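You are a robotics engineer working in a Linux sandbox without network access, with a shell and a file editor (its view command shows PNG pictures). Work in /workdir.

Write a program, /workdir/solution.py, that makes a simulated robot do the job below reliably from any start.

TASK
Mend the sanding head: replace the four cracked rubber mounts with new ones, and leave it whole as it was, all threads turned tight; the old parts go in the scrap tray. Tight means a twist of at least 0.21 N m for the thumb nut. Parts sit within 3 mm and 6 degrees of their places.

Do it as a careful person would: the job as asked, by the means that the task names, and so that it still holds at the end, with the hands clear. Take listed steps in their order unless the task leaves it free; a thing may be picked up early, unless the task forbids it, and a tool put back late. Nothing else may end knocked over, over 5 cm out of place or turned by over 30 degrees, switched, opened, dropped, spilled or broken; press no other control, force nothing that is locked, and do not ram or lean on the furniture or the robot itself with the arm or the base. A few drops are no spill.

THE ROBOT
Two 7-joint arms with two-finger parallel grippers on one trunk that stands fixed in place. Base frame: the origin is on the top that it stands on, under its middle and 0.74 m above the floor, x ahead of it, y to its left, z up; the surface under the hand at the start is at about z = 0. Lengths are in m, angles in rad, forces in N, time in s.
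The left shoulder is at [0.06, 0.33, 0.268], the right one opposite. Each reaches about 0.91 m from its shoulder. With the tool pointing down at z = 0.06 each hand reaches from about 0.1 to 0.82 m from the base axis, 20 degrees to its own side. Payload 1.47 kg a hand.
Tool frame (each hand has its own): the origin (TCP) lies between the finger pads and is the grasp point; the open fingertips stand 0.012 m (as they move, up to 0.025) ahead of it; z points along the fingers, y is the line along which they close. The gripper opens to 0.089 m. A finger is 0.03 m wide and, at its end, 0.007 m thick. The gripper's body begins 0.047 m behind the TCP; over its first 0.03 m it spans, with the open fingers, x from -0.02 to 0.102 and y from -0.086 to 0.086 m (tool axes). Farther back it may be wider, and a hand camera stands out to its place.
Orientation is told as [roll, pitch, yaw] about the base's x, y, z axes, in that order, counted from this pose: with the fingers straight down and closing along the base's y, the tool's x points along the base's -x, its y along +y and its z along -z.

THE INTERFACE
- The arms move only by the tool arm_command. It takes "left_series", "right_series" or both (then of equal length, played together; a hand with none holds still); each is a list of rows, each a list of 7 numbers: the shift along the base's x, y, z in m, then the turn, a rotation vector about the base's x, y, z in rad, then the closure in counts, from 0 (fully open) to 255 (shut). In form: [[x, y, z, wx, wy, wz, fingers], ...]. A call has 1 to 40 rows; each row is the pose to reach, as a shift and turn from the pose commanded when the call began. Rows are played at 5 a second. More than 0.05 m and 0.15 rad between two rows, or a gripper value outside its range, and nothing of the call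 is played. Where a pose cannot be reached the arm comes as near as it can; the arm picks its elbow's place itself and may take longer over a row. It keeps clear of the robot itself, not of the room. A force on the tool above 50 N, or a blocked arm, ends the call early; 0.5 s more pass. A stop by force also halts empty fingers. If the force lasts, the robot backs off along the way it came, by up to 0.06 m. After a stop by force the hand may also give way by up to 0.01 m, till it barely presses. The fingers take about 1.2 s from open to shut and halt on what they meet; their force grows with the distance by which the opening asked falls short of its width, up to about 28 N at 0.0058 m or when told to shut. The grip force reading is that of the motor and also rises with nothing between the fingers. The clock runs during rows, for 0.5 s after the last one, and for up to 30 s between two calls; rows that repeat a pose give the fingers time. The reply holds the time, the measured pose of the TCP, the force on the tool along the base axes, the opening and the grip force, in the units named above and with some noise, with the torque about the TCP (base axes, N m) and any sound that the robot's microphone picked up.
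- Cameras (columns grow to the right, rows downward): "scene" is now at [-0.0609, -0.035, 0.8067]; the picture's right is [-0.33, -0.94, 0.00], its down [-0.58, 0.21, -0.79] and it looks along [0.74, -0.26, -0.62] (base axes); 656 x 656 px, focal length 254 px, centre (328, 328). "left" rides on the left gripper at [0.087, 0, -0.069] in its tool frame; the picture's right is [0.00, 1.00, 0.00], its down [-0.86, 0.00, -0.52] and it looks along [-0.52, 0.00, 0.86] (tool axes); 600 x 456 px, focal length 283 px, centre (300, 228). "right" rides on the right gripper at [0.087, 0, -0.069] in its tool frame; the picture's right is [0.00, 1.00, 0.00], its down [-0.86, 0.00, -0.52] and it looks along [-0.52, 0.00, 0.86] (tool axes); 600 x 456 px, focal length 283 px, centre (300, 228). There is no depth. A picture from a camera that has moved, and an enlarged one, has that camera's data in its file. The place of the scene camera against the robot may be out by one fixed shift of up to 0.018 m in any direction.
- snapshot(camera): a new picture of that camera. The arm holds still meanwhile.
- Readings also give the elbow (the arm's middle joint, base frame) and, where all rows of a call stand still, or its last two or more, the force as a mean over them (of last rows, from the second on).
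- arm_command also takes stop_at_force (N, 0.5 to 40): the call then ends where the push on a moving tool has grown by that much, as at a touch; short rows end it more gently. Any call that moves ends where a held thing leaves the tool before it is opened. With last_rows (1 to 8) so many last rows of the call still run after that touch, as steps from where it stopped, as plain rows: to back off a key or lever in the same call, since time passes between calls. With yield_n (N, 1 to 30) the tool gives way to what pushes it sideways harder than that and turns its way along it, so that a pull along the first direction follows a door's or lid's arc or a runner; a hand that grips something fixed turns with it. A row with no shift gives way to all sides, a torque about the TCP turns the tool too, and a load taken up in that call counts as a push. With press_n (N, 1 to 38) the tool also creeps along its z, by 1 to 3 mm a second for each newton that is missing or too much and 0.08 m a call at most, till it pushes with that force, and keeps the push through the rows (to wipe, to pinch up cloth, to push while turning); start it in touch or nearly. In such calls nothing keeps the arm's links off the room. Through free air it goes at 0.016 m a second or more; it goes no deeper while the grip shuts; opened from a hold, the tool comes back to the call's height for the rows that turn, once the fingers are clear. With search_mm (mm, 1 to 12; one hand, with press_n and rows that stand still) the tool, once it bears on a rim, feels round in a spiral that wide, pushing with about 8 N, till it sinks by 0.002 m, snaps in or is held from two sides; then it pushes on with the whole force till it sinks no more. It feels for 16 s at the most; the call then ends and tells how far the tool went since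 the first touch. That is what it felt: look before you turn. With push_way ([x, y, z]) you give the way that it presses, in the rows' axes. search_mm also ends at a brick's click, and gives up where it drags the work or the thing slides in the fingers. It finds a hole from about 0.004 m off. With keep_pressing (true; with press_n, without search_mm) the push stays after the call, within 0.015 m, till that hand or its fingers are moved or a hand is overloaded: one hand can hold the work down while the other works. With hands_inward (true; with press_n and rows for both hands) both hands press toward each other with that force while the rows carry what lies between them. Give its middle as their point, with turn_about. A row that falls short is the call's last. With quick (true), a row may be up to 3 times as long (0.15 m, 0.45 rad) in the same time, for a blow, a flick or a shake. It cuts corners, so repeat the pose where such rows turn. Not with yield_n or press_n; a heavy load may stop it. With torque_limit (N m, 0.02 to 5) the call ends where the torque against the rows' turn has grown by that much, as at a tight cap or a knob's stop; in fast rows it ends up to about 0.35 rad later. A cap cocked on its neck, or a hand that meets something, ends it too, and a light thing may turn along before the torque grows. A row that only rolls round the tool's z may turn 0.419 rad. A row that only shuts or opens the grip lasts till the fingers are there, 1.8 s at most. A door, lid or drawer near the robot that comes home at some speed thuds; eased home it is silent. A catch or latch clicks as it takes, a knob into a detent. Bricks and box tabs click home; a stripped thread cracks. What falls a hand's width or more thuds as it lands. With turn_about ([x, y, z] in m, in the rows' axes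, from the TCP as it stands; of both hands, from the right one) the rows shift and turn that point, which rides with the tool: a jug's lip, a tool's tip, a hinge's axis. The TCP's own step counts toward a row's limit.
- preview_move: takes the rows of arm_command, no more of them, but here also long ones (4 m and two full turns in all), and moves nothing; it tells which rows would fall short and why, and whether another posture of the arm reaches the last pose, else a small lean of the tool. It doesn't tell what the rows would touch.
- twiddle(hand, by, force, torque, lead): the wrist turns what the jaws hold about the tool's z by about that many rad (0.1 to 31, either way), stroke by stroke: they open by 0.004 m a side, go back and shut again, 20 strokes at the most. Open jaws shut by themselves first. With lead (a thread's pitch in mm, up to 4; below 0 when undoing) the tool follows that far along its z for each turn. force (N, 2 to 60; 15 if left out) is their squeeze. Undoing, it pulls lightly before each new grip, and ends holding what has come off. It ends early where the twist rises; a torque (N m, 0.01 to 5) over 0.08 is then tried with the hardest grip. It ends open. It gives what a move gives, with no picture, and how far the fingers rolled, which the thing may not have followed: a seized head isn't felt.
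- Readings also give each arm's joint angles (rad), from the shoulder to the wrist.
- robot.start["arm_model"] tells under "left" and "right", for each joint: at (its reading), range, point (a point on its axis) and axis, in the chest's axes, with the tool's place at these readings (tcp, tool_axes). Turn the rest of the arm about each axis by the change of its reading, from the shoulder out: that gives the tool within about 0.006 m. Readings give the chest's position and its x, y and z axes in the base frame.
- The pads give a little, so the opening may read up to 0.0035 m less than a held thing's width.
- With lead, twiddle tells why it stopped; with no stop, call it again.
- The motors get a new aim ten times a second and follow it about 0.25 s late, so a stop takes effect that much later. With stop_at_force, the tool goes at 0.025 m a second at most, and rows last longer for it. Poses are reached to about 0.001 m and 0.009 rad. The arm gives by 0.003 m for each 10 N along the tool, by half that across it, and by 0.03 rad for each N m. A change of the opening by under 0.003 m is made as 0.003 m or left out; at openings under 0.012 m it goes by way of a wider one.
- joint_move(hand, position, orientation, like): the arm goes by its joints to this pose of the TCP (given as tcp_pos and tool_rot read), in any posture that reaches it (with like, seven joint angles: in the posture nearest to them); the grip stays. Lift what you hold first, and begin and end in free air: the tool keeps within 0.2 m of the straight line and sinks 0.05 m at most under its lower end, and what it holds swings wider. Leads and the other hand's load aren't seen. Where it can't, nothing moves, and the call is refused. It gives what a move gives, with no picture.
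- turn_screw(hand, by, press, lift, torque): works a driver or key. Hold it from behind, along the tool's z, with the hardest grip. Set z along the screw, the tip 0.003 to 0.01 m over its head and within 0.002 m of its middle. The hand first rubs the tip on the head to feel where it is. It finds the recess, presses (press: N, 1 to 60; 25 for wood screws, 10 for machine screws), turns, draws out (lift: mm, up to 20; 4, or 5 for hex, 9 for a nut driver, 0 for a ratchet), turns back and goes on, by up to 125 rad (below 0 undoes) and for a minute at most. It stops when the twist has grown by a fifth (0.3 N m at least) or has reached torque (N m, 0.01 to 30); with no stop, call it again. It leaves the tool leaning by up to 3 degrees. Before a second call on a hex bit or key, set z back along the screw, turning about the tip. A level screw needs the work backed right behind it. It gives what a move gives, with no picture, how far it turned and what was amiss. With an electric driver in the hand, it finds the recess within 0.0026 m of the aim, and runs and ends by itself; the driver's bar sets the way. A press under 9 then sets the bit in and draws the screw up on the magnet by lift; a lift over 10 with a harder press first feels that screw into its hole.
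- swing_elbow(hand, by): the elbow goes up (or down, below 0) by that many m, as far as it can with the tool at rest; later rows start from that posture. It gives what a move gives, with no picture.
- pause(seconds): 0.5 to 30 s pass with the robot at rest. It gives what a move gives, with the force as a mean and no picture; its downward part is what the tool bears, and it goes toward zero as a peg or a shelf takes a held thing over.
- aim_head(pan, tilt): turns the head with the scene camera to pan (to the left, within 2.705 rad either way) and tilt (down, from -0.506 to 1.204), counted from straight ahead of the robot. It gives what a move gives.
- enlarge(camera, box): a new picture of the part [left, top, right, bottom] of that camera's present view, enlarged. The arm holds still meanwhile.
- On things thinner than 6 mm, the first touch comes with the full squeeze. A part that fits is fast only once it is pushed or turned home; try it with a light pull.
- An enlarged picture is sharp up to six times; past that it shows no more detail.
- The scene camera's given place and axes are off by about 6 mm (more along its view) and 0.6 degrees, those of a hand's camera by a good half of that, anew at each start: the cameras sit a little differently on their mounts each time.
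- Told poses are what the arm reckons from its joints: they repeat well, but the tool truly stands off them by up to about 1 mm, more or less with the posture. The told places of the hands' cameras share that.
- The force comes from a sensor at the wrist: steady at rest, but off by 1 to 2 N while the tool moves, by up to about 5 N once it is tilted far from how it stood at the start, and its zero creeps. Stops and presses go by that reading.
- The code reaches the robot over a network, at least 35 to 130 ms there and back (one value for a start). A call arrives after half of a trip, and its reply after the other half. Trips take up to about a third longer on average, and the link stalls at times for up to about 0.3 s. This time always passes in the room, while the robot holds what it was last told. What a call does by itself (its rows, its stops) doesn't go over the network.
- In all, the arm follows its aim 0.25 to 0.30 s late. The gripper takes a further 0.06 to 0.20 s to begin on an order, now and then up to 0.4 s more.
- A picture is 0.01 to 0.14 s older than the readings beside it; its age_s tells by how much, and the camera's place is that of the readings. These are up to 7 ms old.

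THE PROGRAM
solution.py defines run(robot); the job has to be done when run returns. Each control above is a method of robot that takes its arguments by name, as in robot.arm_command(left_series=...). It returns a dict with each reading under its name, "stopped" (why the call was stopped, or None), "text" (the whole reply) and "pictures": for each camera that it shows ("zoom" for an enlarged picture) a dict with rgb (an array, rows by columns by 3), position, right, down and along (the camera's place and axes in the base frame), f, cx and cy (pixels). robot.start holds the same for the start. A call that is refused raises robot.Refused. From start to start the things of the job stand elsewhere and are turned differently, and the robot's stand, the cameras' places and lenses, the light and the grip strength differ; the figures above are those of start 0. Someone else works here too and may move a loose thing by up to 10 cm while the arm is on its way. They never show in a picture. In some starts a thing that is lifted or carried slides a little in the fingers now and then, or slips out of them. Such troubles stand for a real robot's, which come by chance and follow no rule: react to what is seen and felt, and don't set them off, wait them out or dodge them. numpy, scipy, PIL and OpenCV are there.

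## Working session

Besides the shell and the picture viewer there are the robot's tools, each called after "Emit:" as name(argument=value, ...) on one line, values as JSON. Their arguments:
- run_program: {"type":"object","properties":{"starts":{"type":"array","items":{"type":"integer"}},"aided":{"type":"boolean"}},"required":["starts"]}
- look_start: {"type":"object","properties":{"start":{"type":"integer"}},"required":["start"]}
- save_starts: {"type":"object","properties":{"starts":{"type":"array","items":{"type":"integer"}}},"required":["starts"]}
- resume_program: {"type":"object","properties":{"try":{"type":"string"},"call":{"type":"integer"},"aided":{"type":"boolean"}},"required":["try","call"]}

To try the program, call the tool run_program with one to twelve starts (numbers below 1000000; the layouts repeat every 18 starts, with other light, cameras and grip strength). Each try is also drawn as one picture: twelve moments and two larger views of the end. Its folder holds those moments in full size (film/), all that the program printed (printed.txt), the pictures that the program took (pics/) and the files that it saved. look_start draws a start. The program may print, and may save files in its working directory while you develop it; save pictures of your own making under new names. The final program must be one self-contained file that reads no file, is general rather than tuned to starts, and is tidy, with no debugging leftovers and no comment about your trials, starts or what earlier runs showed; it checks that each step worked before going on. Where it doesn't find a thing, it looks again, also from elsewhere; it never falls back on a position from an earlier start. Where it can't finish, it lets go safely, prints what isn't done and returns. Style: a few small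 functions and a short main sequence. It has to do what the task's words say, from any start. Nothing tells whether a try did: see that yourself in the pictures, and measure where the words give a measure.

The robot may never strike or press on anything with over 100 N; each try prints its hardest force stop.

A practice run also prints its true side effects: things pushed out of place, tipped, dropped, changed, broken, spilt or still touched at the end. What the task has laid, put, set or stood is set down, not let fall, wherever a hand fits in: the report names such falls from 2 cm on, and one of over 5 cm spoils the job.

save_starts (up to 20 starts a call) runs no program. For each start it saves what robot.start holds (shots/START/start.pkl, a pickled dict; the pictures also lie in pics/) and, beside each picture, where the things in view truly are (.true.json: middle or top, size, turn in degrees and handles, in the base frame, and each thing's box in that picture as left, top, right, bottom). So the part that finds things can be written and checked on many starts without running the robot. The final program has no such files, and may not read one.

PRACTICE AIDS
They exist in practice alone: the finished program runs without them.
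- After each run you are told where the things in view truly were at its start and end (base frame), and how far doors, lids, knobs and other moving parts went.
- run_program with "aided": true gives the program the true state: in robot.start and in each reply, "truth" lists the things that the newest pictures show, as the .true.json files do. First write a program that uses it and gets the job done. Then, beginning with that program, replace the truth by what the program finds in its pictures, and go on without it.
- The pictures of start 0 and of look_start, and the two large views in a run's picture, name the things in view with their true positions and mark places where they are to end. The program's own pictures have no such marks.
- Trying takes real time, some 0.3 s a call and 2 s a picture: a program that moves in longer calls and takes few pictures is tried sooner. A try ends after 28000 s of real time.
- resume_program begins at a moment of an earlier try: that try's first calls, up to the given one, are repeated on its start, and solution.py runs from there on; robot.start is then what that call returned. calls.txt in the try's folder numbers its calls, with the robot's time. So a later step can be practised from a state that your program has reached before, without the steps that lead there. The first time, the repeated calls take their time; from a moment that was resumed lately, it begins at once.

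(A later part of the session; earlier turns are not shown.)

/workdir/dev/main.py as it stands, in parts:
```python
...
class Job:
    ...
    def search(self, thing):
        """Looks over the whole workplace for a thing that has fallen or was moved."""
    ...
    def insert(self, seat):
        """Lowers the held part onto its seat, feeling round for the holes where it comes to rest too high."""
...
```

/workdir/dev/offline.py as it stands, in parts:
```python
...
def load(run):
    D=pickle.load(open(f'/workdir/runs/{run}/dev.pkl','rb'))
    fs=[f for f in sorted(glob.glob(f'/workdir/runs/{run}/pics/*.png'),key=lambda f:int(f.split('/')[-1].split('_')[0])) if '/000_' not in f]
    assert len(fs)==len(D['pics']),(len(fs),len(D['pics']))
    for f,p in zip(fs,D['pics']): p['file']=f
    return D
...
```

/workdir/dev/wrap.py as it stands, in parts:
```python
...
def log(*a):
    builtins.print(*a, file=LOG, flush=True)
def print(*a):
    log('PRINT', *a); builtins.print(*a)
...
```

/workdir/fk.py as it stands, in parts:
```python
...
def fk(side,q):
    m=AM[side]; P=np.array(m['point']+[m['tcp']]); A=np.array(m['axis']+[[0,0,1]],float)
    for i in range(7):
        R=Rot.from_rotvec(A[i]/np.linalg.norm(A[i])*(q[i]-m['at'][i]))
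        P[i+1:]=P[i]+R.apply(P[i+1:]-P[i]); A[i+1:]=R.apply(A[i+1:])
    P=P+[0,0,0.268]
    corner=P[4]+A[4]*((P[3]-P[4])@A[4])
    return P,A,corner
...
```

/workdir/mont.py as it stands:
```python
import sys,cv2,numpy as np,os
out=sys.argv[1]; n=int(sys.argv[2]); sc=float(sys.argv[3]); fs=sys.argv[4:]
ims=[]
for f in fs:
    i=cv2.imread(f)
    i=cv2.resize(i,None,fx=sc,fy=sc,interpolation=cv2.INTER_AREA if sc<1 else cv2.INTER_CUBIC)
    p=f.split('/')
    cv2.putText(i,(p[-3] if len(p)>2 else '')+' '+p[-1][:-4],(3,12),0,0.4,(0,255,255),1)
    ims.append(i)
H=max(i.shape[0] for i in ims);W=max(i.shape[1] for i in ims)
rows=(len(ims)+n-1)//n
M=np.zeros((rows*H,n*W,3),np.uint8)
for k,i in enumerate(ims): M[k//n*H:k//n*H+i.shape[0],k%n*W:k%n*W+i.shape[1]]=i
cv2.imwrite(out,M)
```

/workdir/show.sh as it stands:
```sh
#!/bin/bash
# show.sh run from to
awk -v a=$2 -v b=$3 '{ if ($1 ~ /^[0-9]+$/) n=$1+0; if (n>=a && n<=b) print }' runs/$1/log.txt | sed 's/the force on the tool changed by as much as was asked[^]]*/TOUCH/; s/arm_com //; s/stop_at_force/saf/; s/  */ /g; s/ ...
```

```bash
cd /workdir; grep -n "w=0.05[0-9]\|w=0.04[89]" runs/013_start3/log.txt | cut -c1-150 | tail -22; grep -n "PAD\b" dev/main_v1.py | head; cat shots/0/*.true.json 2>/dev/null | head -c 1500; ls shots shots/0
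```

```text
36:  23 arm_com t=39.1 p=[0.4848 0.434  0.1396] r=[ 0.    -0.004 -2.358] F=[-1.   2.4  0.3] w=0.0581 q=[-1.9  -0.65  1.54  2.24  0.76  1.07 -0.02]  
37:  24 arm_com t=40.6 p=[0.4852 0.4334 0.1506] r=[ 0.002 -0.002 -2.358] F=[ 0.   0.3 -0.8] w=0.0581 q=[-1.88 -0.64  1.5   2.23  0.74  1.1  -0.01]  ['
39:  25 arm_com t=41.6 p=[0.4853 0.4336 0.191 ] r=[ 0.002  0.001 -2.356] F=[ 0.4  0.2 -1.2] w=0.0581 q=[-1.82 -0.65  1.39  2.18  0.7   1.2   0.01]  
42:  27 arm_com t=47.0 p=[0.1733 0.1545 0.1883] r=[-0.003  0.007 -2.349] F=[-0.2  0.1 -0.8] w=0.0581 q=[-0.08 -1.45  0.78  2.81  0.78  1.69  0.95]  ['
44:  28 arm_com t=48.0 p=[0.1754 0.1564 0.1889] r=[-0.005  0.009 -2.335] F=[ 0.   0.1 -0.9] w=0.0581 q=[ 0.02 -1.35  0.74  2.82  0.7   1.59  1.04]  ['
46:  29 arm_com t=52.7 p=[0.1754 0.1559 0.13  ] r=[-0.002  0.    -2.337] F=[ 0.1  0.3 -0.9] w=0.0581 q=[ 0.1  -1.33  0.9   2.96  0.88  1.45  1.05] {'s
48:  30 arm_com t=53.7 p=[0.1759 0.1573 0.13  ] r=[-0.005 -0.005 -2.332] F=[ 0.   0.  -0.8] w=0.0581 q=[ 0.18 -1.23  0.83  2.97  0.8   1.36  1.12] {'s
108:  73 arm_com t=321.7 p=[0.4846 0.4336 0.1261] r=[ 0.003 -0.002 -2.355] F=[-0.2  0.8 -0.4] w=0.0581 q=[-1.52  0.13  1.29  2.31 -0.17  0.8   0.67]  
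110:  74 arm_com t=323.1 p=[0.4846 0.4333 0.138 ] r=[ 0.001 -0.003 -2.355] F=[ 0.2  0.8 -2.8] w=0.0581 q=[-1.56  0.06  1.33  2.3  -0.08  0.83  0.61]  
112:  75 arm_com t=324.2 p=[0.4851 0.4327 0.1896] r=[-0.005  0.004 -2.358] F=[ 0.2  0.6 -2.6] w=0.0581 q=[-1.52 -0.2   1.23  2.22  0.22  1.    0.38]  
115:  77 arm_com t=326.3 p=[0.6867 0.4227 0.1893] r=[ 0.     0.005 -2.358] F=[ 0.2  0.9 -2.7] w=0.0581 q=[-0.72  0.78  0.9   1.3  -0.61  1.34  0.95]  
117:  78 arm_com t=328.0 p=[0.6867 0.4228 0.0377] r=[ 0.     0.002 -2.36 ] F=[ 0.2  0.6 -2.6] w=0.0581 q=[-0.69  0.96  0.78  1.44 -0.73  1.04  1.02]  
119:  79 arm_com t=330.1 p=[0.6857 0.4222 0.0221] r=[-0.002  0.    -2.36 ] F=[ 0.5  0.5 -2.5] w=0.0581 q=[-0.68  0.98  0.76  1.44 -0.74  1.02  1.03] {
13:PAD = Kind('pad', 'salmon', 0.174, 0.058, 0.034, -0.002)
21:SEAT_TOP = {PAD: 0.141, NUT: 0.132, WASHER: 0.120, PLATE: 0.114, OLD: 0.104, NEW: 0.104}
357:    pad, score = match(views, PAD, middle + SEAT_TOP[PAD] * UP, 0.3)
358:    return pad.top if score > 0.2 else middle + SEAT_TOP[PAD] * UP
369:    head, score = match(views, PAD, guess, 0.2)
451:    if thing.kind is PAD:
490:    for kind in (PLATE, NUT, WASHER, PAD):
498:    for kind in (PAD, NUT, WASHER, PLATE):
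521:    for kind, depth in ((PLATE, 0.028), (WASHER, 0.018), (NUT, 0.012), (PAD, 0.02)):
523:        if kind is not PAD:
shots:
0
1
10
11
12
13
14
15
16
17
2
3
4
5
6
7
8
9

shots/0:
pics
start.pkl
```

```bash
cd /workdir; for s in 19 20 24 25 26 28 35; do grep -A12 "pick pad" runs/017_start$s/log.txt | grep -v "^ *T" | grep "w=0.04[89]\|w=0.05" | sed 's/q=.*//' | cut -c1-120 | head -5; echo; done; ls runs/017_start33/pics | head -40
```

```text
  45 arm_com t=67.9 p=[0.4843 0.4348 0.1389] r=[-0.002  0.    -2.358] F=[-0.1 -0.1  0.2] w=0.058 
  46 arm_com t=69.3 p=[0.4848 0.4345 0.1509] r=[-0.002  0.    -2.358] F=[-0.1 -0.3 -0.7] w=0.058 
  47 arm_com t=70.3 p=[0.4844 0.4347 0.1901] r=[-0.002  0.    -2.358] F=[ 0.1  0.1 -0.9] w=0.058 
  48 arm_com t=73.1 p=[0.3137 0.1028 0.1899] r=[ 0.002 -0.004 -2.356] F=[-0.3  0.2 -0.7] w=0.058 
  341 arm_com t=934.8 p=[0.3139 0.1022 0.0329] r=[-0.002 -0.002 -2.353] F=[0.3 0.6 0.4] w=0.0488 

  44 arm_com t=63.8 p=[0.4842 0.4346 0.1395] r=[-0.003 -0.002 -2.365] F=[-0.3 -0.1 -0.1] w=0.058 
  45 arm_com t=65.2 p=[0.4842 0.4348 0.1513] r=[-0.003 -0.002 -2.365] F=[-0.2 -0.1 -1.1] w=0.058 
  46 arm_com t=66.3 p=[0.4845 0.4346 0.1901] r=[-0.002  0.002 -2.364] F=[-0.3  0.2 -1.2] w=0.058 
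  47 arm_com t=69.9 p=[0.313  0.1037 0.1897] r=[-0.002  0.002 -2.364] F=[-0.3  0.1 -0.9] w=0.058 
  346 arm_com t=895.5 p=[0.3128 0.1026 0.033 ] r=[-0.002  0.    -2.356] F=[-1.  -0.2  0.2] w=0.0492 

  48 arm_com t=70.4 p=[0.4853 0.4361 0.139 ] r=[ 0.002  0.    -2.362] F=[-0.1 -0.2 -0.3] w=0.0579 
  49 arm_com t=71.8 p=[0.4854 0.4356 0.1504] r=[ 0.002  0.    -2.362] F=[ 0.1 -0.2 -0.8] w=0.0579 
  50 arm_com t=72.9 p=[0.4851 0.4358 0.1909] r=[ 0.002  0.    -2.362] F=[ 0.2  0.2 -1.1] w=0.0579 
  51 arm_com t=75.7 p=[0.3136 0.1031 0.1897] r=[ 0.003 -0.002 -2.358] F=[ 0.   0.2 -0.5] w=0.0579 
  350 arm_com t=931.8 p=[0.3145 0.1038 0.0322] r=[ 0.002 -0.004 -2.351] F=[-0.7 -0.5  0.2] w=0.0493 

  44 arm_com t=65.4 p=[0.4849 0.4348 0.1389] r=[ 0.003  0.    -2.355] F=[ 0.  -0.3  0.6] w=0.0581 
  45 arm_com t=66.8 p=[0.484  0.4351 0.1508] r=[ 0.002  0.    -2.355] F=[ 0.2 -0.2 -0.4] w=0.0581 
  46 arm_com t=67.8 p=[0.485  0.4347 0.1902] r=[ 0.002  0.    -2.355] F=[ 0.1  0.1 -0.6] w=0.0581 
  47 arm_com t=70.8 p=[0.3137 0.1663 0.1897] r=[ 0.    -0.005  2.353] F=[-0.1 -0.6 -0.6] w=0.0581 
  337 arm_com t=886.6 p=[0.3143 0.1678 0.033 ] r=[0.    0.004 2.354] F=[-1.9  0.5  4.9] w=0.0492 

  44 arm_com t=61.0 p=[ 0.5408 -0.449   0.1393] r=[0.002 0.    2.353] F=[-0.4  0.2  0.3] w=0.058 
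  45 arm_com t=62.4 p=[ 0.5402 -0.4493  0.1512] r=[0.002 0.    2.353] F=[-0.2  0.  -0.5] w=0.058 
  46 arm_com t=63.4 p=[ 0.5405 -0.4495  0.1903] r=[ 0.002 -0.002  2.353] F=[-0.4 -0.1 -0.6] w=0.058 
  47 arm_com t=64.7 p=[ 0.4823 -0.3738  0.1893] r=[-0.005  0.002  2.355] F=[-0.2 -0.1 -0.3] w=0.058 
  364 arm_com t=907.6 p=[ 0.3084 -0.1359  0.0333] r=[0.    0.002 2.356] F=[-0.5 -0.7  3.1] w=0.0521 

  47 arm_com t=67.6 p=[0.4848 0.4353 0.1394] r=[ 0.     0.002 -2.353] F=[ 0.2 -0.1  0.4] w=0.0581 
  48 arm_com t=69.2 p=[0.4846 0.4348 0.1506] r=[ 0.     0.    -2.353] F=[ 0.  -0.2 -0.9] w=0.0581 
  49 arm_com t=70.2 p=[0.4844 0.4355 0.1897] r=[ 0.     0.    -2.353] F=[ 0.1  0.2 -0.6] w=0.0581 
  50 arm_com t=73.2 p=[0.3152 0.1661 0.19  ] r=[-0.002 -0.002  2.355] F=[ 0.2  0.4 -0.5] w=0.0581 
  349 arm_com t=962.0 p=[0.3149 0.1663 0.0331] r=[-0.002 -0.002  2.353] F=[-2.1  1.7  5.7] w=0.0495 

  47 arm_com t=64.8 p=[ 0.5063 -0.414   0.1392] r=[-0.002  0.001  2.356] F=[-0.3  0.3  0.5] w=0.0581 
  48 arm_com t=66.3 p=[ 0.5061 -0.4143  0.1511] r=[-0.002  0.001  2.355] F=[ 0.2 -0.1 -0.3] w=0.0581 
  49 arm_com t=67.3 p=[ 0.5056 -0.4141  0.1901] r=[-0.002  0.001  2.356] F=[ 0.   0.2 -0.7] w=0.0581 
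  50 arm_com t=68.3 p=[ 0.4848 -0.3836  0.1906] r=[ 0.007 -0.002  2.354] F=[ 0.1 -0.2 -0.3] w=0.0581 
  342 arm_com t=901.0 p=[ 0.3004 -0.1161  0.0326] r=[ 0.    -0.003  2.354] F=[0.  0.1 1.3] w=0.0493 

000_left.json
000_left.png
000_right.json
000_right.png
000_scene.json
000_scene.png
006_left.json
006_left.png
011_left.json
011_left.png
015_left.json
015_left.png
018_left.json
018_left.png
022_left.json
022_left.png
027_left.json
027_left.png
034_left.json
034_left.png
038_left.json
038_left.png
042_zoom.json
042_zoom.png
045_zoom.json
045_zoom.png
050_zoom.json
050_zoom.png
066_left.json
066_left.png
072_left.json
072_left.png
076_left.json
076_left.png
079_left.json
079_left.png
083_left.json
083_left.png
085_left.json
085_left.png
```

```bash
cd /workdir; for r in $(grep -l "heard: snap" runs/01[0-6]*/log.txt); do echo $r; grep -B9 "heard: snap" $r | grep -v "^ *T" | sed 's/q=\[[^]]*\]//' | cut -c1-150 | tail -7; done | head -70
```

```text
runs/011_start4/log.txt
  300 arm_com t=832.2 p=[ 0.5062 -0.4153  0.1902] r=[-0.004  0.002  2.36 ] F=[ 0.1  0.2 -1. ] w=0.0491  
  301 arm_com t=833.7 p=[ 0.505  -0.4146  0.1647] r=[-0.002  0.     2.36 ] F=[ 0.  -0.4 -0.8] w=0.0575  
  302 enlarge
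  303 arm_com t=836.3 p=[ 0.5055 -0.4145  0.1442] r=[-0.002 -0.002  2.36 ] F=[-0.3  0.3  0.3] w=0.058 {'stop_at_force': 4} ["stopped in row 9 (right h
insert pad short 0.00520000000000001
  304 arm_com t=839.0 p=[ 0.5064 -0.4142  0.1374] r=[0.   0.   2.36] F=[-12.3   4.   24.7] w=0.058 {'press_n': 25} ['heard: snap']
runs/013_start0/log.txt
  298 arm_com t=800.3 p=[ 0.5037 -0.4134  0.1908] r=[0.    0.002 2.355] F=[-0.3 -0.5 -1.5] w=0.0491   
  299 arm_com t=801.2 p=[ 0.5037 -0.4144  0.1653] r=[0.    0.002 2.355] F=[ 0.  -0.9 -1.4] w=0.0556   
  300 enlarge
  301 arm_com t=804.1 p=[ 0.5043 -0.4142  0.1395] r=[0.    0.    2.355] F=[-0.3 -0.4 -0.4] w=0.0581  {'stop_at_force': 4} ["stopped in row 11 (right h
insert pad short 0.0005000000000000282
  302 arm_com t=806.7 p=[ 0.5041 -0.414   0.1381] r=[0.002 0.    2.356] F=[-14.    2.4  24.4] w=0.0581  {'press_n': 25} ['heard: snap']
runs/013_start5/log.txt
  301 enlarge
  302 arm_com t=829.2 p=[ 0.504  -0.4152  0.1898] r=[0.004 0.    2.359] F=[ 0.1  0.4 -0.7] w=0.0493   
  303 arm_com t=830.7 p=[ 0.5034 -0.4147  0.165 ] r=[0.004 0.    2.359] F=[ 0.   0.5 -0.6] w=0.0576   
  304 enlarge
  305 arm_com t=833.2 p=[ 0.5041 -0.4144  0.1442] r=[0.004 0.    2.359] F=[ 0.6  0.7 -0.6] w=0.0581  {'stop_at_force': 4} ["stopped in row 9 (right ha
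insert pad short 0.00520000000000001
  306 arm_com t=835.8 p=[ 0.5041 -0.4139  0.1383] r=[-0.004  0.002  2.36 ] F=[-11.2   3.7  24.4] w=0.0581  {'press_n': 25} ['heard: snap']
```

```bash
cd /workdir; ls runs/017_start33/film runs/017_start21/film | head -40; cat runs/017_start33/printed.txt | tail -5; python3 - <<'P'
import json,glob
f=sorted(glob.glob('/workdir/shots/0/pics/*.true.json'))
for x in f[:1]:
    for t in json.load(open(x)): print(t) if isinstance(t,dict) else print(t)
P
```

```text
runs/017_start21/film:
00_0s.png
01_15s.png
02_21s.png
03_33s.png
04_43s.png
05_49s.png
06_62s.png
07_67s.png
08_80s.png
09_95s.png
10_101s.png
11_108s.png

runs/017_start33/film:
00_0s.png
01_15s.png
02_20s.png
03_31s.png
04_38s.png
05_48s.png
06_55s.png
07_67s.png
08_74s.png
09_85s.png
10_91s.png
11_101s.png
Stopped: the pad was not found. Not done: take apart, scrap old mounts, fit new mounts, put together
time_s
things
```

```bash
cd /workdir; grep -c "left the tool" runs/*/log.txt | grep -v ":0"; python3 slides.py runs/011* runs/013* runs/017* 2>&1 | cut -c1-140 | head -90
```

```text
runs/017_start21/log.txt:1
runs/017_start33/log.txt:1
== runs/011_start4
87 MOVED tray [ 0.6074 -0.5485  0.03  ] scrap tra [0.61, -0.56, 0.015] y-40.0 t0
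151 MOVED block [ 0.3171 -0.3693  0.016 ] spares bl [0.309, -0.359, 0.008] y-47.0 t0
== runs/011_start6
86 MOVED tray [0.6263 0.4189 0.03  ] scrap tra [0.634, 0.426, 0.015] y-22.0 t0
213 LOST new mount
216 FOUND new rubbe [0.419, 0.321, 0.024] y51.0 t90
== runs/013_start0
89 MOVED tray [ 0.6532 -0.4936  0.03  ] scrap tra [0.667, -0.493, 0.015] y127.0 t0
147 MOVED block [ 0.4127 -0.2838  0.016 ] spares bl [0.413, -0.277, 0.008] y-35.0 t0
== runs/013_start1
== runs/013_start11
92 MOVED tray [ 0.59   -0.5403  0.03  ] scrap tra [0.593, -0.554, 0.015] y147.0 t0
146 MOVED block [ 0.3781 -0.2663  0.016 ] spares bl [0.386, -0.269, 0.008] y-45.0 t0
== runs/013_start15
27 sanding p [  1.   0. -15.] 0 -> [  1.  -0. -19.] 0
29 sanding p [  1.   0. -19.] 0 -> [ -2.  -0. -18.] 14
== runs/013_start17
89 MOVED tray [ 0.5682 -0.5611  0.03  ] scrap tra [0.571, -0.571, 0.015] y29.0 t0
148 MOVED block [ 0.3628 -0.3377  0.016 ] spares bl [0.357, -0.34, 0.008] y-29.0 t0
== runs/013_start2
== runs/013_start3
89 MOVED tray [0.5871 0.567  0.03  ] scrap tra [0.6, 0.567, 0.015] y54.0 t0
== runs/013_start5
91 MOVED tray [ 0.6137 -0.5407  0.03  ] scrap tra [0.617, -0.55, 0.015] y-52.0 t0
149 MOVED block [ 0.3726 -0.3295  0.016 ] spares bl [0.379, -0.329, 0.008] y-40.0 t0
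== runs/013_start6
88 MOVED tray [0.6263 0.4269 0.03  ] scrap tra [0.634, 0.426, 0.015] y-22.0 t0
== runs/013_start7
== runs/013_start8
== runs/013_start9
== runs/017_start18
== runs/017_start19
355 FOUND pad [0.3137 0.1021 0.034 ] err [-0.3  0.1] yaw -0.0 tilt 0
== runs/017_start20
== runs/017_start21
== runs/017_start22
== runs/017_start24
364 FOUND pad [0.3143 0.1035 0.034 ] err [ 0.3 -0.5] yaw 0.2 tilt 0
387 FOUND pad [0.3144 0.103  0.034 ] err [ 0.4 -1. ] yaw 0.2 tilt 0
427 FOUND pad [0.3111 0.1078 0.034 ] err [-0.9  1.8] yaw -2.2 tilt 15
== runs/017_start25
350 FOUND pad [0.3142 0.1685 0.034 ] err [-0.8 -0.5] yaw -0.0 tilt 0
371 FOUND pad [0.3146 0.1686 0.034 ] err [-0.4  0.6] yaw 0.1 tilt 0
392 FOUND pad [0.3146 0.1687 0.034 ] err [-0.4  0.7] yaw -0.3 tilt 0
== runs/017_start26
355 FOUND pad [ 0.3086 -0.1364  0.034 ] err [2.6 2.6] yaw 0.1 tilt 15
== runs/017_start28
362 FOUND pad [0.3157 0.1654 0.034 ] err [ 0.7 -0.6] yaw -0.3 tilt 0
383 FOUND pad [0.3155 0.1656 0.034 ] err [ 0.5 -0.4] yaw -0.6 tilt 0
404 FOUND pad [0.2716 0.2101 0.034 ] err [0.6 0.1] yaw 0.1 tilt 0
== runs/017_start31
== runs/017_start33
== runs/017_start35
371 FOUND pad [ 0.2947 -0.1216  0.034 ] err [-2.3 -1.6] yaw -2.0 tilt 15
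```

```bash
cd /workdir; ./show.sh 011_start6 203 217 190; echo; ./show.sh 013_start15 24 31 190; for r in runs/011* runs/013* runs/017*; do echo -n "$(basename $r):$(grep -c '^  [0-9]' $r/log.txt) "; done
```

```text
 203 t=475.1 p=[0.4331 0.2812 0.2193] r=[-0.002 -0.004 -2.355] F=[0. 0. 0.5] w=0.0295 
 204 snapshot
 205 t=478.7 p=[0.3815 0.2752 0.1925] r=[ 0.002 0.002 -2.358] F=[-0.1 -0.2 0.8] w=0.0295 ['the left forearm leant on something, up to 135 N', 'hardest press of base, trunk or arm so far: 134
 206 enlarge
LOC new mount score 0.50 share 0.56 err [0.9 1. ] vs expected [0.9 1. ]
 207 t=479.8 p=[0.3996 0.338 0.1895] r=[ 0.003 -0.002 -2.361] F=[ 0. -0.5 0.8] w=0.0295 ['the left forearm leant on something, up to 32 N', 'hardest press of base, trunk or arm so far: 134 N
 208 t=480.6 p=[0.3996 0.3377 0.1896] r=[ 0.002 0.001 -2.362] F=[ 0. -0.5 0.9] w=0.0295 ['the left forearm leant on something, up to 40 N', 'hardest press of base, trunk or arm so far: 134 N
 209 t=482.2 p=[0.4064 0.3324 0.1813] r=[ 0.005 0.002 -2.36 ] F=[ 0. -0.6 0.9] w=0.0295 ['the left forearm leant on something, up to 54 N', 'hardest press of base, trunk or arm so far: 134 N
 210 t=486.8 p=[0.4063 0.3326 0.1219] r=[ 0.005 0.002 -2.36 ] F=[ 0. -0.8 0.7] w=0.0295 {'saf': 6} ['hardest press of base, trunk or arm so far: 134 N', 'stops so far: 2']
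 211 t=491.6 p=[0.4065 0.3326 0.0648] r=[ 0.005 0.002 -2.36 ] F=[-0.3 -0.6 1.6] w=0.0295 {'saf': 6} ['hardest press of base, trunk or arm so far: 134 N', 'stops so far: 2', "TOUCH]
touch at pick 0.019799999999999998
 212 t=493.0 p=[0.408 0.3328 0.0685] r=[ 0.005 0.003 -2.36 ] F=[-1.7 -0.1 9.1] w=0.0067 ['hardest press of base, trunk or arm so far: 134 N', 'stops so far: 2']
 T new rubbe [0.403, 0.335, 0.03] y47.0 t20
 213 t=494.2 p=[0.4067 0.3323 0.0766] r=[-0.005 -0.002 -2.36 ] F=[ 0.2 -0.4 0.7] w=0.0067 ['hardest press of base, trunk or arm so far: 134 N', 'stops so far: 2']
 T new rubbe [0.402, 0.335, 0.038] y47.0 t21; spares bl [0.433, 0.277, 0.008] y47.0 t0
LOST new mount
 214 t=496.2 p=[0.4068 0.3323 0.0765] r=[-0.005 -0.002 -2.36 ] F=[ 0.1 -0.5 0.8] w=0.0887 ['hardest press of base, trunk or arm so far: 134 N', 'stops so far: 2']
 T new rubbe [0.419, 0.321, 0.024] y51.0 t90
 215 t=498.4 p=[0.4069 0.3315 0.1897] r=[-0.005 -0.002 -2.36 ] F=[ 0. -0.6 0.7] w=0.0887 ['hardest press of base, trunk or arm so far: 134 N', 'stops so far: 2']
 216 t=502.2 p=[0.5552 0.364 0.2807] r=[0. 0. 2.357] F=[ 0.2 -0.6 0.9] w=0.0887 ['hardest press of base, trunk or arm so far: 134 N', 'stops so far: 2']
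 217 snapshot
FOUND new rubbe [0.419, 0.321, 0.024] y51.0 t90
Traceback (most recent call last):
 File "solution.py", line 466, in transfer
 pick(hand, bench, thing, yaw)
 ~~~~^^^^^^^^^^^^^^^^^^^^^^^^^
 File "solution.py", line 415, in pick
 hand.level(hand.position[2] + 0.012, step=0.004)
 ~~~~~~~~~~^^^^^^^^^^^^^^^^^^^^^^^^^^^^^^^^^^^^^^
 File "solution.py", line 219, in level
 return self.go([*self.position[:2], z], **options)
 ~~~~~~~^^^^^^^^^^^^^^^^^^^^^^^^^^^^^^^^^^^^
 File "solution.py", line 214, in go
 reply = self.play(np.c_[shares * shift, turns.as_rotvec()], **options)
 File "solution.py", line 203, in play
 return self.note(self.robot.arm_command(**{self.side + '_series': series}, **options), trust)
 ~~~~~~~~~^^^^^^^^^^^^^^^^^^^^^^^^^^^^^^^^^^^^^^^^^^^^^^^^^^^^^^^^^^^^^^^^^^^^^^^^^^^^^
 File "solution.py", line 192, in note
 raise Lost
<run_path>.Lost

During handling of the above exception, another exception occurred:

Traceback (most recent call last):
 File "solution.py", line 596, in run
 try: _run(spy)
 ~~~~^^^^^
 File "solution.py", line 508, in run
 transfer(hand, bench, new, lambda: insert(hand, bench, hole, across, 0.006))
 ~~~~~~~~^^^^^^^^^^^^^^^^^^^^^^^^^^^^^^^^^^^^^^^^^^^^^^^^^^^^^^^^^^^^^^^^^^^^
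 File "solution.py", line 471, in transfer
 dev_search(hand, bench, thing)
 ~~~~~~~~~~^^^^^^^^^^^^^^^^^^^^
 File "solution.py", line 576, in dev_search
 if t['tilt'] > 20 and not (t['tilt'] > 160 and thing.kind in (NUT, WASHER, PLATE)): raise Unfinished
 ^^^^^^^^^^^^^^^^
<run_path>.Unfinished


 24 t=38.9 p=[0.4857 0.4347 0.1505] r=[ 0. 0.002 -2.353] F=[ 0. 0.2 -0.8] w=0.058 q=[-1.88 -0.65 1.5 2.23 0.75 1.1 -0.01] ['heard: pop']
 T sanding p [0.485, 0.434, 0.136] y45.0 t0
 25 t=39.9 p=[0.4853 0.4345 0.1904] r=[ 0. 0.004 -2.351] F=[ 0. 0. -0.5] w=0.058 q=[-1.83 -0.66 1.39 2.18 0.7 1.2 0.01] 
 T sanding p [0.485, 0.434, 0.175] y45.0 t0
 26 enlarge
 27 t=44.8 p=[0.2673 0.1534 0.1897] r=[ 0. -0.004 1.157] F=[-0.2 0.3 -0.7] w=0.058 q=[-0.21 -0.97 0.79 2.69 0.65 1.31 -1.87] 
 T sanding p [0.268, 0.154, 0.171] y-114.0 t0
 28 t=48.2 p=[ 0.1144 -0.0436 0.1907] r=[ 0.004 0.002 -0.786] F=[ 0.1 0.2 -0.5] w=0.058 q=[ 0.34 -0.5 1. 2.4 0.48 1.08 -2.89] 
 T sanding p [0.115, -0.044, 0.172] y135.0 t0
 29 t=49.9 p=[ 0.1215 -0.0412 0.049 ] r=[ 0.005 0.007 -0.803] F=[13.3 11. 13.7] w=0.0589 q=[ 0.15 0.17 1.22 2.57 -0.32 0.54 -2.31] 
 T sanding p [0.12, -0.04, 0.031] y133.0 t14
 30 t=50.9 p=[ 0.1234 -0.04 0.0489] r=[ 0.007 0.009 -0.824] F=[6. 6.2 5.9] w=0.0589 q=[ 0.13 0.17 1.23 2.57 -0.32 0.55 -2.33] {'saf': 3} ["TOUCH]
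 T sanding p [0.122, -0.039, 0.031] y132.0 t14
set down pad dz 0.0169
 31 t=52.5 p=[ 0.1234 -0.0398 0.0488] r=[ 0.011 0.005 -0.824] F=[-0.2 0.1 -0.1] w=0.0716 q=[ 0.14 0.17 1.23 2.57 -0.32 0.54 -2.33] 
 T sanding p [0.119, -0.032, 0.017] y123.0 t1
011_start4:309 011_start6:217 013_start0:308 013_start1:58 013_start11:221 013_start15:60 013_start17:309 013_start2:542 013_start3:122 013_start5:312 013_start6:121 013_start7:58 013_start8:26 013_start9:57 017_start18:53 017_start19:409 017_start20:385 017_start21:73 017_start22:56 017_start24:467 017_start25:404 017_start26:396 017_start28:416 017_start31:55 017_start33:69 017_start35:407 
```

```bash
cd /workdir; python3 - <<'P'
import pickle,numpy as np
np.set_printoptions(precision=3,suppress=True)
for s in (0,4,5,8,11,13,16,17):
    d=pickle.load(open(f'shots/{s}/start.pkl','rb'))
    print(s,d['left_tcp_pos'],d['left_tool_rot'],d['left_elbow'],d['left_joint angles'])
P
for s in 18 22 31 26 35; do echo $s; grep -h "^park\|^head" runs/017_start$s/log.txt | cut -c1-60| tr '\n' ';'; echo; grep "meet the other" runs/017_start$s/log.txt | head -1 | cut -c1-330; done; python3 mont.py /tmp/m.png 4 0.8 runs/017_start{18,22,31,26,35,19,24,28}/map.png
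```

```text
0 [0.4607, -0.0428, 0.2963] [0.0, -0.001, 0.0] [0.1439, 0.2439, 0.5401] [0.845, 0.239, -0.112, 1.548, 0.026, 1.356, -2.41]
4 [0.5365, -0.0091, 0.2961] [0.0, 0.0, 0.0] [0.202, 0.2549, 0.5191] [0.384, 0.398, 0.311, 1.344, -0.12, 1.419, -2.45]
5 [0.3916, -0.0093, 0.3635] [0.0, 0.0, 0.0] [0.2231, 0.368, 0.5141] [-0.539, 0.616, 1.81, 1.623, -0.6, 1.665, -1.885]
8 [0.4606, -0.0455, 0.2964] [-0.002, 0.0, 0.0] [0.147, 0.2449, 0.5399] [0.805, 0.244, -0.061, 1.539, 0.016, 1.358, -2.398]
11 [0.3872, -0.0591, 0.2964] [0.0, 0.0, 0.0] [0.0279, 0.17, 0.5171] [-1.047, -0.552, 1.587, 1.696, 0.555, 1.456, -2.67]
13 [0.3904, -0.0292, 0.2966] [0.0, 0.0, 0.0] [0.259, 0.3722, 0.485] [-0.461, 0.771, 1.77, 1.756, -0.754, 1.576, -1.761]
16 [0.3868, -0.0631, 0.297] [-0.002, -0.002, 0.0] [0.2539, 0.339, 0.4942] [-0.319, 0.703, 1.644, 1.669, -0.703, 1.541, -1.772]
17 [0.5332, -0.0226, 0.296] [0.0, 0.0, 0.0] [0.196, 0.2371, 0.5158] [0.567, 0.408, 0.098, 1.311, -0.038, 1.424, -2.478]
18
head [ 0.506  -0.4149  0.141 ] -45.02 err [ 0.  -0.9] yaw -0;park plate [ 0.14 -0.13] 180 r 0.53;park washer [ 0.005 -0.16 ] 180 r 0.39;park pad [-0.49   0.395] 180 r 0.66;park nut [-0.07 -0.16] 180 r 0.32;park pad [-0.49   0.395] 180 r 0.66;
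  48 arm_com t=66.6 p=[ 0.479  -0.1665  0.1902] r=[0.    0.003 2.356] F=[-0.8 -0.3 -0.8] w=0.058 q=[-1.23 -0.48  1.46  2.15  0.54  1.11  0.74]  ['right hand out of reach, approached as far as the arm can: row 8 (row 8: the arm would meet the other arm; short by 0.031 m and 0.0 rad)']
22
head [ 0.5059 -0.4134  0.141 ] -44.81 err [-0.1  0.6] yaw 0.;park plate [ 0.005 -0.16 ] 180 r 0.39;park washer [0.14 0.11] 180 r 0.63;park pad [-0.55   0.185] 180 r 0.47;park nut [ 0.155 -0.175] 90 r 0.54;park pad [-0.55   0.185] 180 r 0.47;
  51 arm_com t=71.3 p=[ 0.3761 -0.1553  0.19  ] r=[ 0.    -0.002  2.36 ] F=[ 0.5  0.  -0.4] w=0.0581 q=[-0.82 -0.87  1.12  2.42  0.79  1.31  0.63]  ['right hand out of reach, approached as far as the arm can: row 8 (row 8: the arm would meet the other arm; short by 0.025 m and 0.0 rad)']
31
head [ 0.4702 -0.3783  0.141 ] -44.88 err [ 0.2 -0.3] yaw 0.;park plate [-0.01 -0.16] 180 r 0.33;park washer [ 0.14  -0.175] 90 r 0.47;park pad [-0.505  0.2  ] 180 r 0.49;park nut [-0.385  0.395] 180 r 0.65;park pad [-0.505  0.2  ] 180 r 0.49;
  50 arm_com t=78.5 p=[ 0.3668 -0.1396  0.1899] r=[-0.002 -0.002  2.358] F=[-0.3  0.  -0.7] w=0.0581 q=[-0.43 -0.53  0.9   2.46  0.47  1.08  0.95]  ['right hand out of reach, approached as far as the arm can: row 8 (row 8: the arm would meet the other arm; short by 0.011 m and 0.0 rad)']
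26
head [ 0.5407 -0.4491  0.141 ] -44.98 err [-0.3 -0.1] yaw 0.;park plate [ 0.185 -0.1  ] 90 r 0.63;park washer [-0.13 -0.19] 90 r 0.30;park pad [-0.385  0.05 ] 180 r 0.31;park nut [-0.535  0.125] 180 r 0.40;
35
head [ 0.506  -0.4141  0.141 ] -44.99 err [-0.  -0.1] yaw 0.;park plate [ 0.02  -0.175] 180 r 0.40;park washer [ 0.005 -0.1  ] 90 r 0.41;park pad [-0.355  0.065] 180 r 0.32;park nut [0.17  0.095] 90 r 0.65;
```

View /tmp/m.png

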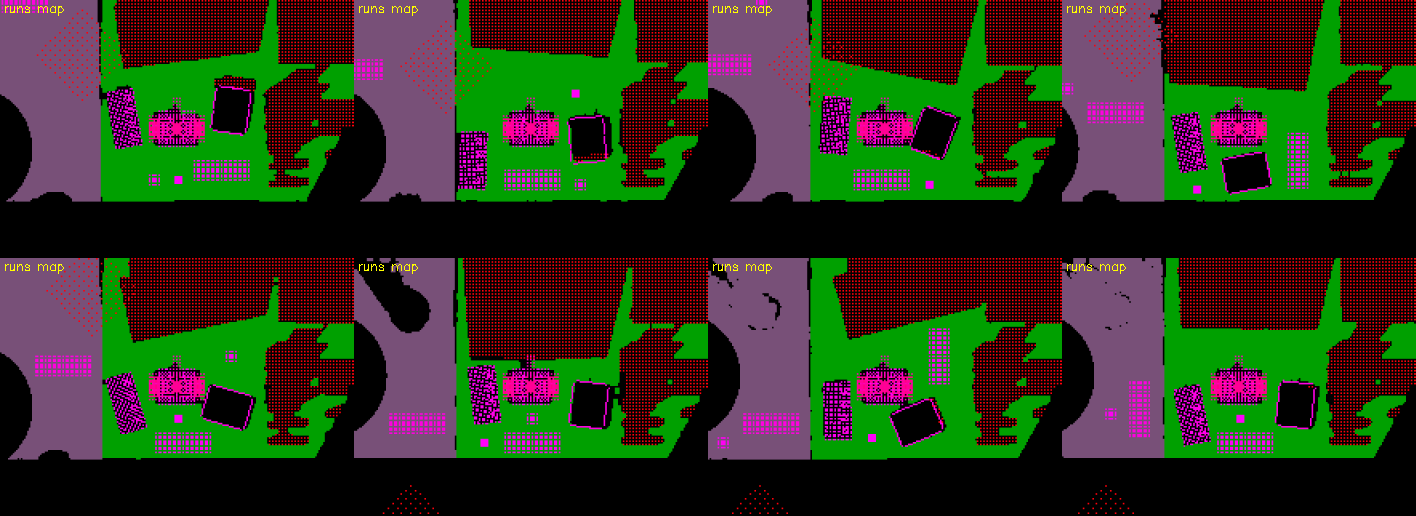

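```bash
cd /workdir; cat /tmp/lean.py; cat fk.py | head -40; ./show.sh 017_start20 53 72 210 | grep -v "^ T"
```

```text
import re,sys,numpy as np
sys.path.insert(0,'/workdir')
from fk import fk,uvz
for run in sys.argv[1].split(','):
    L=open(f'runs/{run}/log.txt').read().split('\n')
    left=int(run.split('start')[1])%18 not in (0,4,5,8,11,13,16,17); side='left' if left else 'right'; m_=1 if left else -1
    print('==',run); prev=None; out=[]
    for l in L:
        m=re.search(r'q=\[([^\]]*)\]',l)
        if 'Refused' in l: out.append(l[:150])
        if not m: continue
        q=np.array(m.group(1).split(),float); P,A,c=fk(side,q); sh=np.array([.06,.33*m_,0])
        d=P[7]-sh; b=np.arctan2(d[1],d[0]); e=P[3]-sh; lean=-m_*(-np.sin(b)*e[0]+np.cos(b)*e[1])
        if prev is None or abs(lean-prev)>0.015 or 'joint_m' in l or 'swing' in l:
            out.append(f"{l.split()[0]} {l.split()[1][:3]} r={np.hypot(*d[:2]):.2f} z={P[7][2]:.2f} lean={lean:.2f} q={q.round(1)} ev={uvz(P[3],np.pi/4*m_)[1]:.2f} ez={P[3][2]:.2f} cz={c[2]:.2f}"); prev=lean
    print('\n'.join(out[:int(sys.argv[2])]))
import pickle, numpy as np
from scipy.spatial.transform import Rotation as Rot
np.set_printoptions(precision=3,suppress=True,linewidth=200)
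AM=pickle.load(open('/workdir/shots/0/start.pkl','rb'))['arm_model']
def fk(side,q):
    m=AM[side]; P=np.array(m['point']+[m['tcp']]); A=np.array(m['axis']+[[0,0,1]],float)
    for i in range(7):
        R=Rot.from_rotvec(A[i]/np.linalg.norm(A[i])*(q[i]-m['at'][i]))
        P[i+1:]=P[i]+R.apply(P[i+1:]-P[i]); A[i+1:]=R.apply(A[i+1:])
    P=P+[0,0,0.268]
    corner=P[4]+A[4]*((P[3]-P[4])@A[4])
    return P,A,corner
def uvz(p,Y): return np.array([p[0]*np.cos(Y)+p[1]*np.sin(Y),-p[0]*np.sin(Y)+p[1]*np.cos(Y),p[2]])
if __name__=='__main__':
  Y=np.pi/4
  for tag,q in [('hit',[-1.225,-0.567,0.522,2.089,0.267,1.555]),('hit',[-0.878,-0.822,0.346,2.079,0.255,1.845]),('hit',[-0.984,-0.813,0.424,2.135,0.304,1.766]),('hit',[-0.888,-0.621,0.475,2.086,0.26,1.63]),('hit',[-0.773,-0.698,0.41,2.229,0.239,1.536]),('hit',[-1.29,-0.654,0.316,2.187,0.182,1.581]),
   ('start',[-1.84,-0.68,0.38,2.18,0.24,1.6]),('start',[-0.95,-0.87,0.35,2.08,0.28,1.89]),('start',[-1.08,-0.97,0.38,2.2,0.33,1.87]),
   ('ok',[-1.223,-0.103,1.023,1.805,0.086,1.389]),('ok',[-1.112,0.005,1.147,1.976,-0.009,1.166]),('ok',[-1.112,-0.122,0.846,2.213,0.108,1.009]),('ok',[-1.534,-0.241,1.23,2.201,0.264,1.038]),('ok',[-0.663,-0.178,0.375,2.108,0.11,1.162]),('ok',[-0.597,-0.04,0.33,2.258,0.079,0.923])]:
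    P,A,c=fk('left',q+[0]); print(tag,'elbow',uvz(P[3],Y),'corner',uvz(c,Y),'wrist',uvz(P[4],Y),'tcp',uvz(P[7],Y),'j4axis',uvz(A[3],Y))
 53 t=83.2 p=[0.484 0.4347 0.1891] r=[ 0. 0.004 -2.359] F=[-0.1 0.2 -0.5] w=0.0724 q=[-1.72 -0.42 1.37 2.21 0.47 1.06 0.18] 
 54 t=85.4 p=[0.4847 0.4353 0.1898] r=[ 0. 0.004 -2.359] F=[-0.4 0.1 -0.3] w=0.0424 q=[-1.72 -0.42 1.37 2.21 0.47 1.07 0.18] 
 55 t=86.2 p=[0.4835 0.4351 0.167 ] r=[ 0. 0.002 -2.359] F=[-0.1 0. -0.5] w=0.0424 q=[-1.78 -0.39 1.45 2.25 0.47 1. 0.18] 
 56 t=88.2 p=[0.4843 0.4353 0.1471] r=[ 0.002 0.004 -2.359] F=[-0.1 0.3 0. ] w=0.0424 q=[-1.85 -0.38 1.54 2.27 0.48 0.94 0.18] {'saf': 6} 
 57 twiddle t=161.8 p=[0.4841 0.4348 0.1508] r=[-0.004 -0.002 0.605] F=[-0.4 -0.1 -0.7] w=0.042 q=[-1.91 -0.83 1.46 2.22 0.9 1.22 2.84] {'by': -25, 'lead': -1.25} ['fingers rolled: -15.551', 'strokes: 7']
 58 twiddle t=237.1 p=[0.4838 0.4347 0.1545] r=[ 0.015 -0.002 -0.366] F=[-0.7 0.5 -0.8] w=0.042 q=[-0.7 -0.02 0.46 2.29 0. 0.86 2.54] {'by': -25, 'lead': -1.25} ['fingers rolled: -14.731', 'strokes: 6']
 59 twiddle t=282.2 p=[0.4842 0.4342 0.1604] r=[ 0.009 0.003 -0.195] F=[-0.5 0.1 -1.3] w=0.028 q=[-0.38 -0.02 0.14 2.27 -0.01 0.89 2.71] {'by': -25, 'lead': -1.25} ['fingers rolled: -9.599', 'strokes: 4', 'stop
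 60 t=283.0 p=[0.4842 0.4341 0.1603] r=[ 0.009 0.003 -0.195] F=[-0.5 0.1 -1.3] w=0.028 q=[-0.38 -0.02 0.14 2.27 -0.01 0.89 2.71] 
 61 t=284.4 p=[0.4841 0.4347 0.1727] r=[-0.004 0.002 -0.195] F=[-0.1 0.5 -1.7] w=0.028 q=[-0.38 -0.04 0.14 2.25 0.01 0.93 2.7 ] 
 62 t=285.2 p=[0.4843 0.4346 0.1904] r=[-0.004 0.002 -0.195] F=[-0.3 0.4 -1. ] w=0.028 q=[-0.38 -0.06 0.13 2.22 0.01 0.98 2.69] 
set_down nut
 63 t=289.0 p=[0.4215 0.5696 0.1897] r=[ 0.002 -0.002 -2.36 ] F=[-0.6 0.3 -1.4] w=0.028 q=[-0.44 -0.07 -0.15 2.24 -0.01 0.98 0.2 ] 
 64 t=290.4 p=[0.4217 0.5697 0.0666] r=[ 0.002 0. -2.36 ] F=[-0.6 0.2 -1.2] w=0.028 q=[-0.43 0.16 -0.15 2.37 0.04 0.61 0.16] 
 65 t=294.1 p=[0.4222 0.5692 0.0281] r=[ 0.002 0. -2.36 ] F=[-0.4 0.2 -0.2] w=0.028 q=[-0.44 0.26 -0.14 2.38 0.08 0.5 0.14] {'saf': 4} ["TOUCH]
release nut dz 1.6
 66 t=295.2 p=[0.4222 0.5692 0.028 ] r=[ 0.002 0. -2.36 ] F=[-0.4 0.4 -0.6] w=0.042 q=[-0.44 0.26 -0.14 2.38 0.08 0.5 0.14] 
 67 t=296.2 p=[0.4219 0.5689 0.0583] r=[ 0.002 0.002 -2.36 ] F=[-0.5 0.2 -1.2] w=0.042 q=[-0.43 0.18 -0.15 2.38 0.05 0.58 0.16] 
pick washer
 68 t=297.6 p=[0.4215 0.5692 0.19 ] r=[ 0.002 0.002 -2.36 ] F=[-0.4 0.4 -0.7] w=0.042 q=[-0.42 -0.08 -0.17 2.24 -0.01 0.97 0.21] 
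 69 t=298.6 p=[0.4211 0.5696 0.2299] r=[ 0.002 0.002 -2.36 ] F=[-0.8 0.6 -0.6] w=0.042 q=[-0.42 -0.12 -0.16 2.17 -0.02 1.09 0.21] 
 70 joint_m t=300.2 p=[0.4211 0.5653 0.266 ] r=[ 0.063 0.058 -2.36 ] F=[-0.4 0.5 -0.7] w=0.042 q=[-0.89 -0.21 0.26 2.16 0.12 1.12 0.1 ] ['the left forearm leant on something, up to 24 N', 'stopped (left hand): 
 71 t=301.8 p=[0.4845 0.4352 0.1903] r=[-0.002 0.002 -2.36 ] F=[-0.6 0.3 -1. ] w=0.042 q=[-0.73 -0.07 0.48 2.23 0.04 0.98 0.51] ['the left forearm leant on something, up to 15 N']
 72 t=302.8 p=[0.4843 0.4352 0.1903] r=[-0.002 0.002 -2.36 ] F=[-0.6 0.4 -0.8] w=0.038 q=[-0.73 -0.07 0.48 2.23 0.04 0.98 0.51] 
```

```bash
cd /workdir; cat > /tmp/tw.py <<'P'
import re,sys,glob,numpy as np
sys.path.insert(0,'/workdir')
from fk import fk,uvz
for d in sorted(glob.glob('runs/'+sys.argv[1]+'*')):
    left=int(d.split('start')[1])%18 not in (0,4,5,8,11,13,16,17); side='left' if left else 'right'; m_=1 if left else -1
    out=[];prev=None
    for l in open(d+'/log.txt'):
        m=re.search(r'q=\[([^\]]*)\]',l)
        if not m: continue
        q=np.array(m.group(1).split(),float); P,A,c=fk(side,q); sh=np.array([.06,.33*m_,0])
        dd=P[7]-sh; b=np.arctan2(dd[1],dd[0]); e=P[3]-sh; lean=-m_*(-np.sin(b)*e[0]+np.cos(b)*e[1])
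        w=l.split()
        if w[1] in('twiddle','joint_m','swing_e'): out.append(f"{w[0]}{w[1][0]}:{prev:.2f}>{lean:.2f}" if prev is not None else w[0]+w[1][0])
        prev=lean
    print(d[5:],side,' '.join(out))
P
python3 /tmp/tw.py 017
```

```text
017_start18 right 13s:0.02>0.12 37s:0.02>0.13
017_start19 left 3s:0.04>0.13 7s:0.04>0.13 58t:0.15>0.21 59t:0.21>0.00 60t:0.00>0.00 61t:0.00>0.00 116j:0.01>0.12 151j:-0.08>0.10 195s:0.04>0.13 320t:0.18>0.00 322t:0.00>-0.00 324t:0.00>0.00 333j:-0.00>0.10 350j:-0.09>0.08 373j:-0.09>0.08
017_start20 left 6s:0.08>0.15 57t:0.11>0.21 58t:0.21>0.00 59t:0.00>0.00 70j:-0.01>0.02 85s:0.02>0.12 93s:0.07>0.14 151j:-0.09>0.07 173j:-0.06>0.10 177s:0.07>0.14 248s:0.08>0.14 325t:0.22>0.00 327t:0.00>0.00 329t:0.00>0.00 338j:-0.00>0.10 355j:-0.08>0.08
017_start21 left 6s:0.05>0.13 25j:-0.09>0.08 39s:0.04>0.13
017_start22 right 13s:0.01>0.12
017_start24 left 3s:0.05>0.13 7s:0.05>0.13 30j:-0.11>0.11 61t:0.11>0.21 62t:0.21>0.03 63s:0.03>0.13 64t:0.13>0.00 68s:0.01>0.12 118s:0.02>0.12 153j:-0.06>0.09 172j:-0.07>0.10 179s:0.02>0.12 273j:-0.11>0.08 294s:0.05>0.14 329t:0.00>0.00 331t:0.00>0.00 333t:0.00>0.00 342j:-0.00>0.11 359j:-0.09>0.09 382j:-0.09>0.08 405j:-0.09>0.08
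017_start25 left 6s:0.04>0.12 57t:0.09>0.21 58t:0.21>0.00 59t:0.00>0.00 112s:0.02>0.12 227s:0.06>0.13 316t:0.24>0.00 318t:0.00>0.00 320t:0.00>0.00 329j:-0.00>0.11 345s:0.06>0.14
017_start26 right 22s:0.04>0.12 36s:0.02>0.12 48s:0.07>0.14 59t:0.12>0.07 60t:0.07>0.08 61t:0.08>0.07 74j:-0.04>0.11 89s:0.03>0.13 151s:0.01>0.12 253s:0.03>0.13 320t:-0.06>0.00 322t:0.00>0.01 324t:0.01>0.00 334j:-0.00>0.12 391s:0.02>0.13
017_start28 left 3s:0.07>0.14 7s:0.05>0.13 26j:-0.09>0.08 60t:0.14>0.21 61t:0.21>0.00 62t:0.00>0.00 63t:0.00>0.00 73s:0.06>0.14 117s:0.02>0.13 169j:-0.06>0.10 201s:0.07>0.14 270j:-0.10>0.11 292s:0.03>0.13 327s:0.01>0.12 328t:0.12>0.00 330t:0.00>0.00 332t:0.00>0.00 341j:-0.00>0.10 357s:0.06>0.14
017_start31 right 3s:0.07>0.14 7s:0.05>0.14 37s:0.03>0.12 42s:0.08>0.15
017_start33 left 6s:0.06>0.13 25j:-0.09>0.08 55s:0.08>0.15
017_start35 right 3s:0.03>0.13 7s:0.04>0.12 39j:-0.07>0.07 61t:0.13>0.03 62t:0.03>0.03 63t:0.03>0.02 256s:0.08>0.15 323t:0.21>0.22 325t:0.22>0.22 327t:0.22>0.07 365s:0.02>0.13 398j:0.00>0.11
```

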